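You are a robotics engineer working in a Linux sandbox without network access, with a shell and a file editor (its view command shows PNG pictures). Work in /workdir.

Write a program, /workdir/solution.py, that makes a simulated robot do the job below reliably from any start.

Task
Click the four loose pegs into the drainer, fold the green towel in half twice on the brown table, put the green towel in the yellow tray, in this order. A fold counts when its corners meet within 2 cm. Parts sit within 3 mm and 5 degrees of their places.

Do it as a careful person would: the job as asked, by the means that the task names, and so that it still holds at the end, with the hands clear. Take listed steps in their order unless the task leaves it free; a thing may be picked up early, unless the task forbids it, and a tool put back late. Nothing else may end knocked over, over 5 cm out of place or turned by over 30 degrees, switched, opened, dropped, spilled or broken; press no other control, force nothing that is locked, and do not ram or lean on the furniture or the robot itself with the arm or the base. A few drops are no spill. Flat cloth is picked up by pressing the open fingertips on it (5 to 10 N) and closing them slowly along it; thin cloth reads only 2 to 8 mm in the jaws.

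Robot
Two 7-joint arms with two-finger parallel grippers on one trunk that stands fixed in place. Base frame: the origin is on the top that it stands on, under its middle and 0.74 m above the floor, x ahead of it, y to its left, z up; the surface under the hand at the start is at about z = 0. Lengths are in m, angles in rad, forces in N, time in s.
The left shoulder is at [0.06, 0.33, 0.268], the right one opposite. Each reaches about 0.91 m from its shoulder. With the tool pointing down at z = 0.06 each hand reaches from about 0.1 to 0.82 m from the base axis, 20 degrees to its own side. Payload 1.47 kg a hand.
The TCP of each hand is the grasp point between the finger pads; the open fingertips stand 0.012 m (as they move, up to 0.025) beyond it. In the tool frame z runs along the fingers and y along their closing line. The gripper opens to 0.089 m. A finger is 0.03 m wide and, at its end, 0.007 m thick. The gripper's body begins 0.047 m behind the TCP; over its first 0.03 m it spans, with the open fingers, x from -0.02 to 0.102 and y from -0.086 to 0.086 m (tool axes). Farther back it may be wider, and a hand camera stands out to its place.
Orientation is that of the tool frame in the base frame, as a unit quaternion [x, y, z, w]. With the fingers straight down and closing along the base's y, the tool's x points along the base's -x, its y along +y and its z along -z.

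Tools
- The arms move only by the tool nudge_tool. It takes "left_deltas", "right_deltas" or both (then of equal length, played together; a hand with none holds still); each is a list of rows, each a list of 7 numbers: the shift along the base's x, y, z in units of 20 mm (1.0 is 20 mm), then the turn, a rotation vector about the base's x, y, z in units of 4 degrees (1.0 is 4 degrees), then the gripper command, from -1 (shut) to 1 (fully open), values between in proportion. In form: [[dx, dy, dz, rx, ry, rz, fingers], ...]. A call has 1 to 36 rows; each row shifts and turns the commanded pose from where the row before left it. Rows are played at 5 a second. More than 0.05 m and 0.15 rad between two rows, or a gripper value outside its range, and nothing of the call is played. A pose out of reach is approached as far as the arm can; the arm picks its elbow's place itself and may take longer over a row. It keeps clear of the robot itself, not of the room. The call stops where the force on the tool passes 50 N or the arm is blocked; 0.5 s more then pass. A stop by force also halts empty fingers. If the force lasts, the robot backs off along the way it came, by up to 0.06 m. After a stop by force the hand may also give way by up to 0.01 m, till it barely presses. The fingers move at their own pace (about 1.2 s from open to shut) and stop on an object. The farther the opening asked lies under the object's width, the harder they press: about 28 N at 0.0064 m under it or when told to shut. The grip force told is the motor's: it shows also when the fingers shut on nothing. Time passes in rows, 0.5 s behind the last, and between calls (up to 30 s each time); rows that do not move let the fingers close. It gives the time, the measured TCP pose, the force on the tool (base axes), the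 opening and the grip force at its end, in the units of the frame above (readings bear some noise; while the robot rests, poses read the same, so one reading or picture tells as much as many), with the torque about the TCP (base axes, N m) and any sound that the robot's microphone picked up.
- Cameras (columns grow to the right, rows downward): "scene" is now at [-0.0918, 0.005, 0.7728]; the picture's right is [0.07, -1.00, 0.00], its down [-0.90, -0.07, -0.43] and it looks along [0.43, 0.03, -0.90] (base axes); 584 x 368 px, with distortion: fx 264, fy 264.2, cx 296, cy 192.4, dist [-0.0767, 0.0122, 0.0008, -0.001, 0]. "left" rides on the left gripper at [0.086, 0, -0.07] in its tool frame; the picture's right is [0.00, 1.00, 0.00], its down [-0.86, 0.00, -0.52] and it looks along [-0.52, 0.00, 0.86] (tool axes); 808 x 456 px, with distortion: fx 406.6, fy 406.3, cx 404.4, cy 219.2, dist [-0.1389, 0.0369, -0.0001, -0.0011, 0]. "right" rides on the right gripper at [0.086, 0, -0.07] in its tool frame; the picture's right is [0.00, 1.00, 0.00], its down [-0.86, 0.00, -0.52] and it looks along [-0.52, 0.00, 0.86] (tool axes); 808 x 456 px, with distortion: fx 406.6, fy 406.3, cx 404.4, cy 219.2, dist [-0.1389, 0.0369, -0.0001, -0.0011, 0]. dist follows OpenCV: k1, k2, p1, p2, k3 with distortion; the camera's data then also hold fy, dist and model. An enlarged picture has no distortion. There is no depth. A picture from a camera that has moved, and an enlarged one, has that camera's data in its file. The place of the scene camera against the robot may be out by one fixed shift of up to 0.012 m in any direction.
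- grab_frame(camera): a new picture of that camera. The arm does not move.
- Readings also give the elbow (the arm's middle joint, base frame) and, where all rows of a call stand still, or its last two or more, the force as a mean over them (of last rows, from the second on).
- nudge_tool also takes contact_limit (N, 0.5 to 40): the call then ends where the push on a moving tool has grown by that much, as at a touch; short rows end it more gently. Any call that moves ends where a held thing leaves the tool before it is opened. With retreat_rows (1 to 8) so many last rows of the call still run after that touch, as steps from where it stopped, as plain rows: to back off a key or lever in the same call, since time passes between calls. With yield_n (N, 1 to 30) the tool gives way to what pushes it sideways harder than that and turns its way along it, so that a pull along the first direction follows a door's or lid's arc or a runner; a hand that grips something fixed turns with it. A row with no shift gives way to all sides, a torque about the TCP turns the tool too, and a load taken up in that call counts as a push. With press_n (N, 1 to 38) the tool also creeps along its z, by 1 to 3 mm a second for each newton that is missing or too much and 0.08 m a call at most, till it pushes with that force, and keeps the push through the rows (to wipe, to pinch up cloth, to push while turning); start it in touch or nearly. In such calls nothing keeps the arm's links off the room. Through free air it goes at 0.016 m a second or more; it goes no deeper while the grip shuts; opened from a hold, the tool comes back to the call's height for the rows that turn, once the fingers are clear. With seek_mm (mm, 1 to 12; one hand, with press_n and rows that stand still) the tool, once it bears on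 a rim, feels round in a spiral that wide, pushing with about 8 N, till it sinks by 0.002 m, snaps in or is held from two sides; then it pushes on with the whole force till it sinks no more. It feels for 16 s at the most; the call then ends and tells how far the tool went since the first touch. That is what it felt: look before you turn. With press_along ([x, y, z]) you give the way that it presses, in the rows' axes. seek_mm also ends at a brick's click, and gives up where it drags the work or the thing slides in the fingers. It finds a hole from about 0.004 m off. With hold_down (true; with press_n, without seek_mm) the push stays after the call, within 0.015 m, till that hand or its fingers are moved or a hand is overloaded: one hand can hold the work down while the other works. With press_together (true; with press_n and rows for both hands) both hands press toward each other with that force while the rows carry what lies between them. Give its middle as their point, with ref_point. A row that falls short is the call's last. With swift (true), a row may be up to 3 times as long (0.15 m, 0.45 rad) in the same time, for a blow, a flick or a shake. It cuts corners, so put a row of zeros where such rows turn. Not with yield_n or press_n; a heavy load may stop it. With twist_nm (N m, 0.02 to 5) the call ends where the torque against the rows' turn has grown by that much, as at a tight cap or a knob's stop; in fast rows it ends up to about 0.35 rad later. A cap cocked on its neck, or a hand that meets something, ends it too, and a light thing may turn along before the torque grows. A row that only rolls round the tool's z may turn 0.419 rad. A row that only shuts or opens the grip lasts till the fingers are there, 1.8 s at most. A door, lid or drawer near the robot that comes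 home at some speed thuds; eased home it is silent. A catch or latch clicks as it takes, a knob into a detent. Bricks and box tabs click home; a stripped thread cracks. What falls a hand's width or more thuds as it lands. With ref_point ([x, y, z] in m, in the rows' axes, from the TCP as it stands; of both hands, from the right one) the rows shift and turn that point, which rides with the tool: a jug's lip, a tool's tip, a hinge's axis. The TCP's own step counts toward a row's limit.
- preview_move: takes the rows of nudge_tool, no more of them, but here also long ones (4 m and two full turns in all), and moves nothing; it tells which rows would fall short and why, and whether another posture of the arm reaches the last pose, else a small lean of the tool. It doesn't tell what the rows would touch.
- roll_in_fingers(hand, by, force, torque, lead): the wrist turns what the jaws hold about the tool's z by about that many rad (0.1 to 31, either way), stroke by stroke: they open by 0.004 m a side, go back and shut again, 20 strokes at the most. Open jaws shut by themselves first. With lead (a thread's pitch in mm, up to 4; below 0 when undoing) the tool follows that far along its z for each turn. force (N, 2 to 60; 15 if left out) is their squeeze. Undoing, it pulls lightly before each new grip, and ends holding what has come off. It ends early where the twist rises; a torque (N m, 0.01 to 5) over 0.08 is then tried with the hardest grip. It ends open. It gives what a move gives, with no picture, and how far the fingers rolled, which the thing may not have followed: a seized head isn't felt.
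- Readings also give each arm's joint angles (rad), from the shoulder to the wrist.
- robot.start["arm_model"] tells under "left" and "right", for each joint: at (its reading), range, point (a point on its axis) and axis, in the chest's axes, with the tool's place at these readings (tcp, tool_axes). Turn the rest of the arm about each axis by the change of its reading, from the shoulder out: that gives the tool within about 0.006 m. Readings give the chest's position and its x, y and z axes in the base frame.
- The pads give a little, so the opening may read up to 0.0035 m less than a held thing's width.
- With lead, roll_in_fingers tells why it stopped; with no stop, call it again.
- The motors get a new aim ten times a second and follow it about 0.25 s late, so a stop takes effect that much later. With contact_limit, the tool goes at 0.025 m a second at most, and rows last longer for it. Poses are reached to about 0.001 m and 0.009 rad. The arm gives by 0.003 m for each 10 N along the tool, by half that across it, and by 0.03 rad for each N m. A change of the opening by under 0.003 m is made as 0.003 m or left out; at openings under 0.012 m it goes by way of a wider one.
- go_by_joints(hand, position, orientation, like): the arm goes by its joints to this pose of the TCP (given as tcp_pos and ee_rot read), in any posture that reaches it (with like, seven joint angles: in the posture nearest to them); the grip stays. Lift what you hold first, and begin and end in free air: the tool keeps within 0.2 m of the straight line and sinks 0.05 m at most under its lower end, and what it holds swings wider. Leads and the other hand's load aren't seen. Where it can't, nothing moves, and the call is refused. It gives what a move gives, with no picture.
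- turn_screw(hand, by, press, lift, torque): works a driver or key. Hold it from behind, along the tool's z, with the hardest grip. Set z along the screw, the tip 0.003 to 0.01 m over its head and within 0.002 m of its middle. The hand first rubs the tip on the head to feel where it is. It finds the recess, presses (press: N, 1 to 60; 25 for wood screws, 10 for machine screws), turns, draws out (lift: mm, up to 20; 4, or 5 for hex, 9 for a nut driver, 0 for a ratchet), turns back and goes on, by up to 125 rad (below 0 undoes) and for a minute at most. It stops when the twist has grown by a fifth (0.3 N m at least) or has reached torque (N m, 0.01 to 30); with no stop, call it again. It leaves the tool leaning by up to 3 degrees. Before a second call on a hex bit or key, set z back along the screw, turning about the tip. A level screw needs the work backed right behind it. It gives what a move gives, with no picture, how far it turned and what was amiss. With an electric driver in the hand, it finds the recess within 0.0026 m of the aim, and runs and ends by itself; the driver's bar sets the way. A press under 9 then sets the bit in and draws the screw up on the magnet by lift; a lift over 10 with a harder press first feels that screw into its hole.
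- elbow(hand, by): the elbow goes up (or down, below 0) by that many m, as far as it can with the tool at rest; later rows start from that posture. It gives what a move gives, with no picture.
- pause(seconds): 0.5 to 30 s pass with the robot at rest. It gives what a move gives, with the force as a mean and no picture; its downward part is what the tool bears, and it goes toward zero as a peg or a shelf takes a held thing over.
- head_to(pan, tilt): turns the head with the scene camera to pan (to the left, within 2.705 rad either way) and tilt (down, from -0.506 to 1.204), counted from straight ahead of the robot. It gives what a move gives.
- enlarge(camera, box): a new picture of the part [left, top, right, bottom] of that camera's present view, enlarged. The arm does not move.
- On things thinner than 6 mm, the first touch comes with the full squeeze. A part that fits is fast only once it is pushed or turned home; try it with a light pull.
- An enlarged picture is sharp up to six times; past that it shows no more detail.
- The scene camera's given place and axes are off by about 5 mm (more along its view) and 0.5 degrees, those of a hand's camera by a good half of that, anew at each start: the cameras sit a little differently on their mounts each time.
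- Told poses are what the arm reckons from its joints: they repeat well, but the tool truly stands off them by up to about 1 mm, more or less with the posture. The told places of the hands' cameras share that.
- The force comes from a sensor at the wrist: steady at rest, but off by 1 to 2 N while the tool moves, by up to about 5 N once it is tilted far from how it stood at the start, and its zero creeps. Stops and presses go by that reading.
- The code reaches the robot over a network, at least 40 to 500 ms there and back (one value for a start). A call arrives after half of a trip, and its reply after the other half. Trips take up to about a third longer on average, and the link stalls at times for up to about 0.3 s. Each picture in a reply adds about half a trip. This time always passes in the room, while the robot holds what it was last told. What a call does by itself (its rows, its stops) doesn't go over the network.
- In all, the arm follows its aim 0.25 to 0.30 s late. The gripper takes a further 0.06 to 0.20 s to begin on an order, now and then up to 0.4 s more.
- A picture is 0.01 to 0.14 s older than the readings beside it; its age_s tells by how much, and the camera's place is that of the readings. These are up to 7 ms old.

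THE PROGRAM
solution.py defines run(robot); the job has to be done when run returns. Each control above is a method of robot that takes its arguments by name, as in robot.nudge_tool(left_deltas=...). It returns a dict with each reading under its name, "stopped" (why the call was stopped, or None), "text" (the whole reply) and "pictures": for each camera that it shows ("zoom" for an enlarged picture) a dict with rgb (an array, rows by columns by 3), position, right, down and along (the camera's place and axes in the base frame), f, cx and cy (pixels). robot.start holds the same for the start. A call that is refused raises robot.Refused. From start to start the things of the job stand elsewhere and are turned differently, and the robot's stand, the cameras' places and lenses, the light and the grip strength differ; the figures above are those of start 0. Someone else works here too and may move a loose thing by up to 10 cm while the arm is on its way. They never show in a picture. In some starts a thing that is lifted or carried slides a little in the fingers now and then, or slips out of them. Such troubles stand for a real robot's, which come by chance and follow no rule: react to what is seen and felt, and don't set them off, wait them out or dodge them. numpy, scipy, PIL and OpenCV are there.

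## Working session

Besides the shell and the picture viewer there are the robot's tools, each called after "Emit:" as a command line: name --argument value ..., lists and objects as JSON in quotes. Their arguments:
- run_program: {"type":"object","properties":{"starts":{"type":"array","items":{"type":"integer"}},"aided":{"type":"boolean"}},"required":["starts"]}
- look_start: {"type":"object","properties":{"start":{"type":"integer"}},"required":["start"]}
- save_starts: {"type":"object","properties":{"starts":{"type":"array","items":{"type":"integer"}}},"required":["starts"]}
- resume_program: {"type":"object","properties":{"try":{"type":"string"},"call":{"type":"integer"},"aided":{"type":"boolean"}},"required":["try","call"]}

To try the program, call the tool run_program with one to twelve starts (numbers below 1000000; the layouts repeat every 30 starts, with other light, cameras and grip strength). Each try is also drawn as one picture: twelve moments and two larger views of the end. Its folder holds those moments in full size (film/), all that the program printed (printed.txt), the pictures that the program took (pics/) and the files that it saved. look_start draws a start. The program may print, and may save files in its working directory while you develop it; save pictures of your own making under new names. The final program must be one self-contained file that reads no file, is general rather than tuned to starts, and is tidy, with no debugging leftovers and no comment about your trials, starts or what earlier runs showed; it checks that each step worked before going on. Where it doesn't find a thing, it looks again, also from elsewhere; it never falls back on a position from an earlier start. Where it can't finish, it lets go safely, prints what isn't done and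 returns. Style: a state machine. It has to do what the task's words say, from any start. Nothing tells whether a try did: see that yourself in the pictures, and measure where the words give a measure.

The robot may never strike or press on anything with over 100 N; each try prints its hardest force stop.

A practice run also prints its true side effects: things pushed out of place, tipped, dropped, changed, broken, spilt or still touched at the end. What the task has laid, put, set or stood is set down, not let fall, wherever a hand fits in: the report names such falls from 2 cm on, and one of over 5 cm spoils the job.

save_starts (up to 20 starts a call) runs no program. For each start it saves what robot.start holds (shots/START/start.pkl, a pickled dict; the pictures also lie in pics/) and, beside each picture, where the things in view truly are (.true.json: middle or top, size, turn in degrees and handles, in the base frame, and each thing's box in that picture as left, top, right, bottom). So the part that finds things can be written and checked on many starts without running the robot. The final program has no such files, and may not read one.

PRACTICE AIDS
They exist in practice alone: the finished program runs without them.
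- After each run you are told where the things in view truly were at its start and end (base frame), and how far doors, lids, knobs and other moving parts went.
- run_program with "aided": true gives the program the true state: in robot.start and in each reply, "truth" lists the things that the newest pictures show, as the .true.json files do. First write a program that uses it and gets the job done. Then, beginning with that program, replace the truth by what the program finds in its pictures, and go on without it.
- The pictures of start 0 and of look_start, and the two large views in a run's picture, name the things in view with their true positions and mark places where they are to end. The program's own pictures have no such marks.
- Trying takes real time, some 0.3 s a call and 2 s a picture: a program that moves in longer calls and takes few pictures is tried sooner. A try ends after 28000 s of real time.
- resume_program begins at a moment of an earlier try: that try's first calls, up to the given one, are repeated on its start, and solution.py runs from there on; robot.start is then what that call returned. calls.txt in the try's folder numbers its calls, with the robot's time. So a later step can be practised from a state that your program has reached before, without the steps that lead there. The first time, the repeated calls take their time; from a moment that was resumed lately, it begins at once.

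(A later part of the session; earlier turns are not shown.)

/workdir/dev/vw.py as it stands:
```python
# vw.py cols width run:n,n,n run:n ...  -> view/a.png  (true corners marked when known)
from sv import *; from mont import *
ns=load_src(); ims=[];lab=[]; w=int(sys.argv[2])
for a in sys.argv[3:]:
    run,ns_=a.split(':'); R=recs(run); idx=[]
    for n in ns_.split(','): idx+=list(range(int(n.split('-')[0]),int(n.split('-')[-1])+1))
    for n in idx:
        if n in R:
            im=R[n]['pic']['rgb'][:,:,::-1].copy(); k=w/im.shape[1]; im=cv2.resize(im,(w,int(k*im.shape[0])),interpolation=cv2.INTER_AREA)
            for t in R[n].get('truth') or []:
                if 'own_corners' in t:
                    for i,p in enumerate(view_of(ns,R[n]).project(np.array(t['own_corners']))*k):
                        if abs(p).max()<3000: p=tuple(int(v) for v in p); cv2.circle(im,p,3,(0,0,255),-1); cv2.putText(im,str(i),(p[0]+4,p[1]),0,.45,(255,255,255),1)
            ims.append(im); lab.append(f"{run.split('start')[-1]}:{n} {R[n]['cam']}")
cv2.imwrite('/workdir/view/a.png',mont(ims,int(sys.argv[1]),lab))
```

View /workdir/view/a.png

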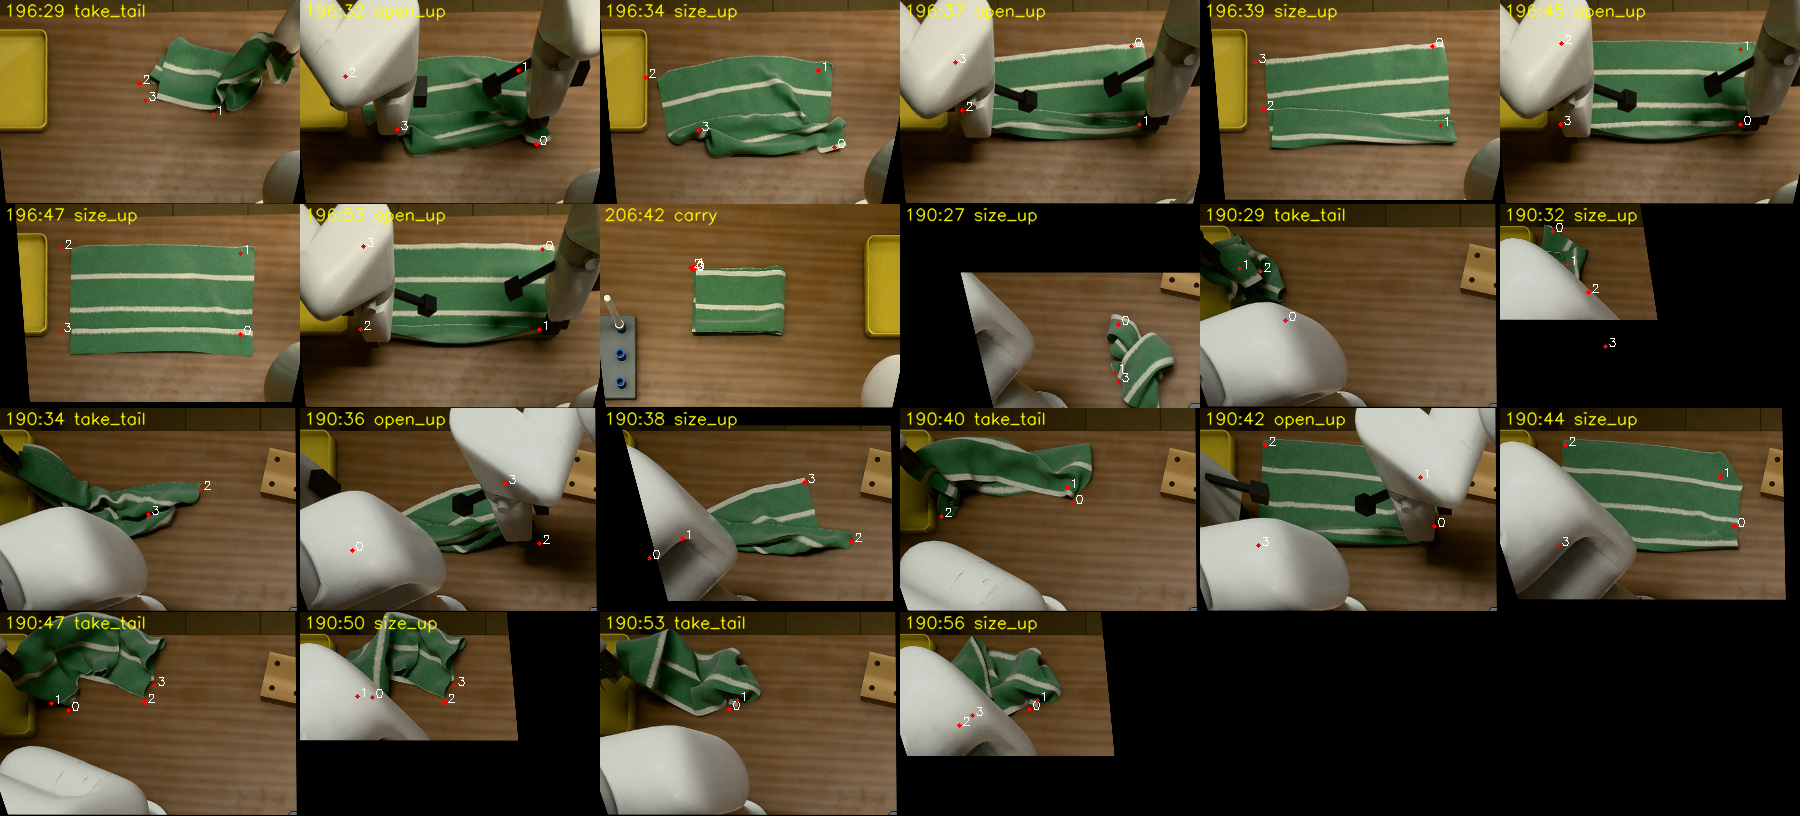

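```bash
cd /workdir; python - <<'E'
import re,glob
seen=set()
for f in sorted(glob.glob('runs/*/log.txt')):
    t=open(f).read(); h=re.findall(r'held (0\.\d+) ',''.join(l for l in t.splitlines(True) if ' socket ' in l))
    if h: print(f.split('/')[1].replace('_start',':'),','.join(f'{float(x)*1000:.0f}' for x in h),*(re.findall(r'(?:SETBACK|AGAIN) (.*(?:peg|socket|block).*)',t)),end=' | ')
E
echo; sed -n '/state seat_peg/,$p' runs/029_start134/log.txt | tail -12 | cut -c1-220; cat src/30_things.py
```

```text
025:10 94,92,92,91 stopped in row 12 (left hand): the arm was blocked (forearm on something outside); the commanded pose is now the measured one | 025:7 92,93,92,92 | 026:10 92,92,92,93 | 026:7 92,92,92,92 | 028:1 93,92,91,91 stopped in row 2 (left hand): the arm was blocked (upper arm on something outside); the commanded pose is now the measured one | 028:12 93,92,93,92 | 028:14 92,92,92,92 | 028:17 92,92,92,91 | 028:25 92,92,93,92 | 028:27 92,92,93,92 | 028:6 92,91,92,92 | 028:9 92,92,92,92 | 029:120 92,91,91,87 stopped in row 6 (left hand): the arm was blocked (upper arm on something outside); the commanded pose is now the measured one stopped in row 3 (left hand): the arm was blocked; the commanded pose is now the measured one | 029:121 91,92,92,91 stopped in row 5 (left hand): the arm was blocked (upper arm on something outside); the commanded pose is now the measured one stopped in row 2 (left hand): the arm was blocked (upper arm on something outside); the commanded pose is now the measured one stopped in row 3 (left hand): the arm was blocked (upper arm on something outside); the commanded pose is now the measured one stopped in row 2 (left hand): the arm was blocked (upper arm on something outside); the commanded pose is now the measured one stopped in row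 3 (left hand): the arm was blocked (upper arm on something outside); the commanded pose is now the measured one | 029:128 92,92,92,92 stopped in row 6 (left hand): the arm was blocked (forearm on something outside); the commanded pose is now the measured one | 029:129 92,92,92,93 stopped in row 6 (left hand): the arm was blocked (upper arm on something outside); the commanded pose is now the measured one stopped in row 5 (left hand): the arm was blocked (upper arm on something outside); the commanded pose is now the measured one stopped in row 2 (left hand): the arm was blocked (upper arm on something outside); the commanded pose is now the measured one stopped in row 3 (left hand): the arm was blocked (upper arm on something outside); the commanded pose is now the measured one | 029:132 92,92,92,92 | 029:134 91,92,91,87 the peg did not click | 029:137 92,92,91,91 | 029:145 92,92,92,93 stopped in row 5 (left hand): the arm was blocked (forearm on something outside); the commanded pose is now the measured one | 029:147 93,90,94,92 | 050:150 92,92,92,92 | 050:156 92,92,92,92 | 050:158 92,92,92,92 | 050:160 92,92,92,92 | 050:164 92,92,92,92 stopped in row 17 (left hand): the arm was blocked (upper arm on something outside); the commanded pose is now the measured one | 050:166 92,93,92,92 stopped in row 11 (left hand): the arm was blocked; the commanded pose is now the measured one stopped in row 3 (left hand): the arm was blocked (forearm on something outside); the commanded pose is now the measured one stopped in row 3 (left hand): the arm was blocked (forearm on something outside); the commanded pose is now the measured one stopped in row 3 (left hand): the arm was blocked (forearm on something outside); the commanded pose is now the measured one | 050:169 93,92,92,92 |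 051:186 92,92,92,91 | 051:188 92,92,92,92 | 051:190 92,91,91,92 | 051:196 91,92,92,92 | 
left_tcp_pos: [0.4201, 0.2798, 0.3798]
left_ee_rot: [0.994, -0.002, 0.106, -0.001]
left_ft_force: [0.3, -0.1, 0.0]
left_mean force: [0.32, -0.12, -0.14]
left_torque: [0.02, 0.06, 0.01]
left_g
c102 t133 v23 press 17 [0.0013,0.0006,0.0066] 
c103 t135 v23 press 24 [0.0018,0.0021,0.006] 
c104 t137 v23 press 30 [-0.0003,-0.0004,-0.0069] 
c105 t139 v23 relief [-0.0008,-0.002,-0.0069] [-3.4,0.2,1.1]
c105 t139 v23 SETBACK the peg did not click
c106 t139 v24   TRUTH [[0.362,0.146,0.001],[0.285,0.2,0.001],[0.154,0.177,0.001],[0.224,0.198,0.013]] open 0.2 top 0.056 tcp ([0.4201,0.2798,0.3798] [0.2345,-0.0728,0.1118])
# ---------------------------------------------------------------- finding the rigid things
TABLE_SIZE = np.array([0.69, 1.29])
TRAY_SIZE, TRAY_RIM, TRAY_FLOOR = np.array([0.26, 0.20]), 0.022, 0.004
PLATE_SIZE, PLATE_TOP, RACK_SIZE = np.array([0.17, 0.115]), 0.012, np.array([0.135, 0.08])
SOCKETS = np.array([(x, y) for x in (-0.056, 0.0, 0.056) for y in (-0.0288, 0.0288)])
SOCKET_RIM, SOCKET_RADIUS = 0.0315, 0.0095
BLOCK_SIZE, BLOCK_TOP = np.array([0.09, 0.09]), 0.02
SLOTS = np.array(list(itertools.product((-0.025, 0.025), repeat=2)))
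PEG_LENGTH, PEG_STUB, COLLAR_RADIUS = 0.095, 0.014, 0.009
ROOM = ((-0.15, -0.95), (0.72, 0.95))


class Box(namedtuple("Box", "centre yaw size")):
    """A rectangle on the table."""

    def place(self, local):
        return self.centre + np.asarray(local) @ np.array([direction(self.yaw), across(direction(self.yaw))])

    def local(self, xy):
        return (np.asarray(xy)[..., :2] - self.centre) @ np.array([direction(self.yaw), across(direction(self.yaw))]).T

    def outside(self, xy):
        """How far points lie outside it; below zero inside."""
        over = np.abs(self.local(xy)) - self.size / 2
        return np.linalg.norm(np.maximum(over, 0), axis=-1) + np.minimum(over.max(-1), 0)


def placed(poses, points, tangents):
    """An outline given in a thing's own axes, at each of many poses (x, y, yaw)."""
    turns = Rotation.from_rotvec(poses[:, 2:] * UP).as_matrix().transpose(0, 2, 1)
    return points @ turns + at(poses[:, None, :2], 0.0), tangents @ turns


def box_outline(size, z, count):
    shares = np.linspace(-0.42, 0.42, count)
    ways = [(side * np.eye(2)[k], np.eye(2)[1 - k]) for k in (0, 1) for side in (-0.5, 0.5)]
    return (np.array([at((out + share * way) * size, z) for out, way in ways for share in shares]),
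            np.array([at(way, 0.0) for _, way in ways for _ in shares]))


def ring_outline(radius, z, count=12):
    spokes = direction(np.arange(count) * 2 * np.pi / count)
    return at(radius * spokes, z), at(across(spokes), 0.0)


def joined(outlines):
    return tuple(np.concatenate(part, -2) for part in zip(*outlines))


def outline_score(views, outline):
    return lambda poses: np.mean([view.edge_match(*placed(poses, *outline)).mean(-1) for view in views], 0)


def blueness(view):
    red, green, blue = view.colours
    return np.clip(((blue - (red + green) / 2) / (blue + red + 25) - 0.15) / 0.2, 0, 1)


def yellowness(view):
    red, green, blue = view.colours
    hue = (green - blue) / (np.abs(red - blue) + 5)
    return np.clip((hue - 0.6) / 0.1, 0, 1) * (hue < 1.15) * np.clip((green - blue - 45) / 30, 0, 1)


def evidence(views, measure, grid, z):
    return np.max([view.sample(measure(view), grid.level(z)) for view in views], 0)


def best_match(values, grid, pattern, yaws):
    """The pose (x, y, yaw) at which a pattern, a function of a thing's own x and y, best matches a map."""
    reach = Grid((-0.2, -0.2), (0.2, 0.2), grid.step)
    found = []
    for yaw in yaws:
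        kernel = pattern(Box(reach.xy.mean((0, 1)), yaw, None).local(reach.xy)).astype(np.float32)
        scores = cv2.filter2D(values, -1, kernel / kernel[kernel > 0].sum(), borderType=cv2.BORDER_CONSTANT)
        _, score, _, cell = cv2.minMaxLoc(scores)
        found.append((score, *grid.place(cell), yaw))
    return np.array(max(found)[1:]), max(found)[0]


def woodness(view):
    red, green, blue = view.colours
    return ((red > 1.15 * green) & (green > 1.05 * blue) & (red > 60)).astype(np.float32)


def find_table(views):
    """The table's outline: edges with wood on their inner side."""
    outline, within = box_outline(TABLE_SIZE, 0.0, 40), box_outline(TABLE_SIZE - 0.03, 0.0, 40)
    centre = np.zeros(3)
    for axis, low, high in ((1, -0.45, 0.45), (0, 0.0, 0.38), (1, -0.45, 0.45)):
        trials = np.tile(centre, (int((high - low) / 0.0015), 1))
        trials[:, axis] = np.linspace(low, high, len(trials))
        centre = trials[np.argmax(sum((view.edge_match(*placed(trials, *outline))
                                       * view.sample(woodness(view), placed(trials, *within)[0])).mean(-1)
                                      for view in views))]
    return Box(centre[:2], 0.0, TABLE_SIZE)


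def find_tray(views, table):
    grid = Grid(*ROOM, 0.005)
    yellow = evidence(views, yellowness, grid, 0.012) * (table.outside(grid.xy) < 0.02)

    def pattern(xy):
        outside = Box(np.zeros(2), 0.0, TRAY_SIZE).outside(xy)
        return (outside < 0) - 1.0 * ((outside > 0.005) & (outside < 0.03))

    pose, score = best_match(yellow, grid, pattern, np.radians(np.arange(0, 180, 4)))
    if score < 0.4:
        return None
    pose, _ = climb(outline_score(views, box_outline(TRAY_SIZE, TRAY_RIM, 12)), pose, (0.002, 0.002, 0.02), 2, 3)
    return Box(pose[:2], pose[2], TRAY_SIZE)


def socket_outline(middle=(0.0, 0.0)):
    points, tangents = joined([ring_outline(SOCKET_RADIUS, SOCKET_RIM), ring_outline(0.0052, SOCKET_RIM - 0.0015, 8),
                               ring_outline(SOCKET_RADIUS, PLATE_TOP, 8)])
    return points + at(middle, 0.0), tangents


def find_drainer(views, table):
    grid = Grid(*ROOM, 0.0025)
    blue = evidence(views, blueness, grid, 0.022) * (table.outside(grid.xy) < 0)

    def pattern(xy):
        nearest = np.linalg.norm(xy[..., None, :] - SOCKETS, axis=-1).min(-1)
        return (nearest < 0.008) - 0.3 * ((nearest > 0.022) & (nearest < 0.03))

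    pose, score = best_match(blue, grid, pattern, np.radians(np.arange(0, 180, 5)))
    if score < 0.3:
        return None
    return max((fit_drainer(views, Box(pose[:2] + step * direction(pose[2]), pose[2], PLATE_SIZE))
                for step in np.unique(SOCKETS[:, 0])), key=lambda found: found[1])[0]


def fit_drainer(views, near):
    """The drainer where it lies within a few mm of near, and how well it shows."""
    outline = joined([box_outline(PLATE_SIZE, PLATE_TOP, 16)] + [socket_outline(middle) for middle in SOCKETS])
    pose, score = climb(outline_score(views, outline), (*near.centre, near.yaw), (0.0015, 0.0015, 0.02), 3, 3)
    return Box(pose[:2], pose[2], PLATE_SIZE), score


def fit_socket(view, near):
    """The middle of an empty socket that lies within a few mm of near, and how well it shows."""
    score = outline_score([view], socket_outline())
    return climb(lambda xy: score(at(xy, 0.0)), near, (0.0006, 0.0006), 3, 8)


def peg_match(view, feet, axes=UP):
    """How well the view shows pegs with their collars' undersides at feet and their shafts along axes."""
    feet, axes = (part[..., None, :] for part in np.broadcast_arrays(feet, axes))
    side = unit(np.cross(axes, view.position - feet))
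    front = np.cross(side, axes)

    def arc(height, radius, half, count):
        angles = np.radians(np.linspace(-half, half, count))[:, None]
        return (feet + height * axes + radius * (np.cos(angles) * front + np.sin(angles) * side),
                np.cos(angles) * side - np.sin(angles) * front)

    heights = np.linspace(0.018, 0.088, 7)[:, None]
    shaft = [(feet + heights * axes + sign * (0.0066 - 0.009 * heights) * side, axes + 0 * heights) for sign in (-1, 1)]
    parts = shaft + [arc(PEG_LENGTH - 0.001, -0.0056, 105, 8), arc(0.004, COLLAR_RADIUS, 100, 6),
                     arc(0.0, COLLAR_RADIUS, 60, 4)]
    return view.edge_match(*joined(parts)).mean(-1)


def fit_peg(views, near, z, reach=0.004):
    """The place of an upright peg with its collar at height z, within reach of near, and how well it shows."""
    return climb(lambda xy: np.mean([peg_match(view, at(xy, z)) for view in views], 0), near,
                 (0.0008, 0.0008), 3, int(reach / 0.0008))


def find_block(view, table, drainer):
    """The peg block, the pegs in it (the clearest first) and how well it shows; bright peg tops lead to it."""
    grid = Grid(*ROOM, 0.0015)
    top = view.sample(np.log(view.colours[2] + 20), grid.level(BLOCK_TOP + PEG_LENGTH), np.nan)
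    spots = np.nan_to_num(cv2.GaussianBlur(top, (0, 0), 2) - cv2.GaussianBlur(top, (0, 0), 4.5))
    spots *= (table.outside(grid.xy) < 0) & (drainer.outside(grid.xy) > 0.01)
    leads = sorted((fit_peg([view], xy, BLOCK_TOP, 0.003) for xy in grid.place(peaks(spots, 5, 60))),
                   key=lambda lead: -lead[1])[:8]
    if not leads:
        return None, [], 0.0
    rim = outline_score([view], box_outline(BLOCK_SIZE, BLOCK_TOP, 10))
    hole, hole_run = ring_outline(0.0058, 0.0)

    def slots(poses):
        places = placed(poses, at(SLOTS, BLOCK_TOP), at(SLOTS, 0.0))[0]
        return peg_match(view, places), view.edge_match(places[..., None, :] + hole, hole_run).mean(-1)

    def score(poses):
        return 0.4 * rim(poses) + 0.6 * np.maximum(*slots(poses)).mean(-1)

    yaws = np.radians(np.arange(0, 360, 2.0))
    trials = np.concatenate([at(xy - np.linalg.norm(SLOTS[0]) * direction(yaws + np.pi / 4), yaws) for xy, _ in leads])
    pose, quality = climb(score, trials[score(trials).argmax()], (0.001, 0.001, 0.02), 3)
    block = Box(pose[:2], pose[2], BLOCK_SIZE)
    filled, empty = (part[0] for part in slots(pose[None]))
    return block, [block.place(SLOTS[k]) for k in np.argsort(-filled) if filled[k] > max(empty[k], 0.15)], quality


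def socket_freeness(views, middle):
    """From 0 to 1: how much of a socket's blue rim, which a peg's collar would cover, the best view shows."""
    rim = ring_outline(0.0055, SOCKET_RIM)[0] + at(middle, 0.0)
    return max(view.sample(blueness(view), rim).mean() for view in views)
```

```bash
cd /workdir; grep -E "^c(8[0-9]|9[0-9]|10[0-5]) " runs/029_start134/log.txt | grep -v TRUTH | cut -c1-200; grep -E "socket |first|seek|press|heard" runs/029_start120/log.txt | tail -7 | cut -c1-160; cd dev; python vw.py 2 800 029_start134:22-23
```

```text
c80 t93 v19 relief [0.0004,0.0004,0.0008] [-0.8,-0.2,2.9]
c82 t96 v19 state fetch_peg 134
c85 t97 v20 block 0.7166 1
c88 t100 v21 peg [0.409,-0.0458] 0.5762 -15
c92 t106 v21 state seat_peg 146
c95 t108 v22 drainer 0.3245 [-0.0008,-0.0008]
c98 t110 v23 socket [0.2308,-0.0762] 0.5172 held 0.08725 0
c100 t114 v23 first [0.0002,0.0003,0.0108] 
c101 t131 v23 seek [0.,0.,0.0068]  t: 131.2
c102 t133 v23 press 17 [0.0013,0.0006,0.0066] 
c103 t135 v23 press 24 [0.0018,0.0021,0.006] 
c104 t137 v23 press 30 [-0.0003,-0.0004,-0.0069] 
c105 t139 v23 relief [-0.0008,-0.002,-0.0069] [-3.4,0.2,1.1]
c105 t139 v23 SETBACK the peg did not click
c79 t100 v19 heard snap
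c79 t100 v19 press 17 [0.0021,-0.0001,0.0015] snap
c98 t121 v23 socket [0.2806,-0.2263] 0.5149 held 0.087 0
c100 t125 v23 first [0.0006,0.,0.0114] 
c101 t142 v23 seek [0.,0.,0.0074]  t: 141.9
c102 t144 v23 heard snap
c102 t144 v23 press 17 [0.0022,0.0006,0.0036] snap
```

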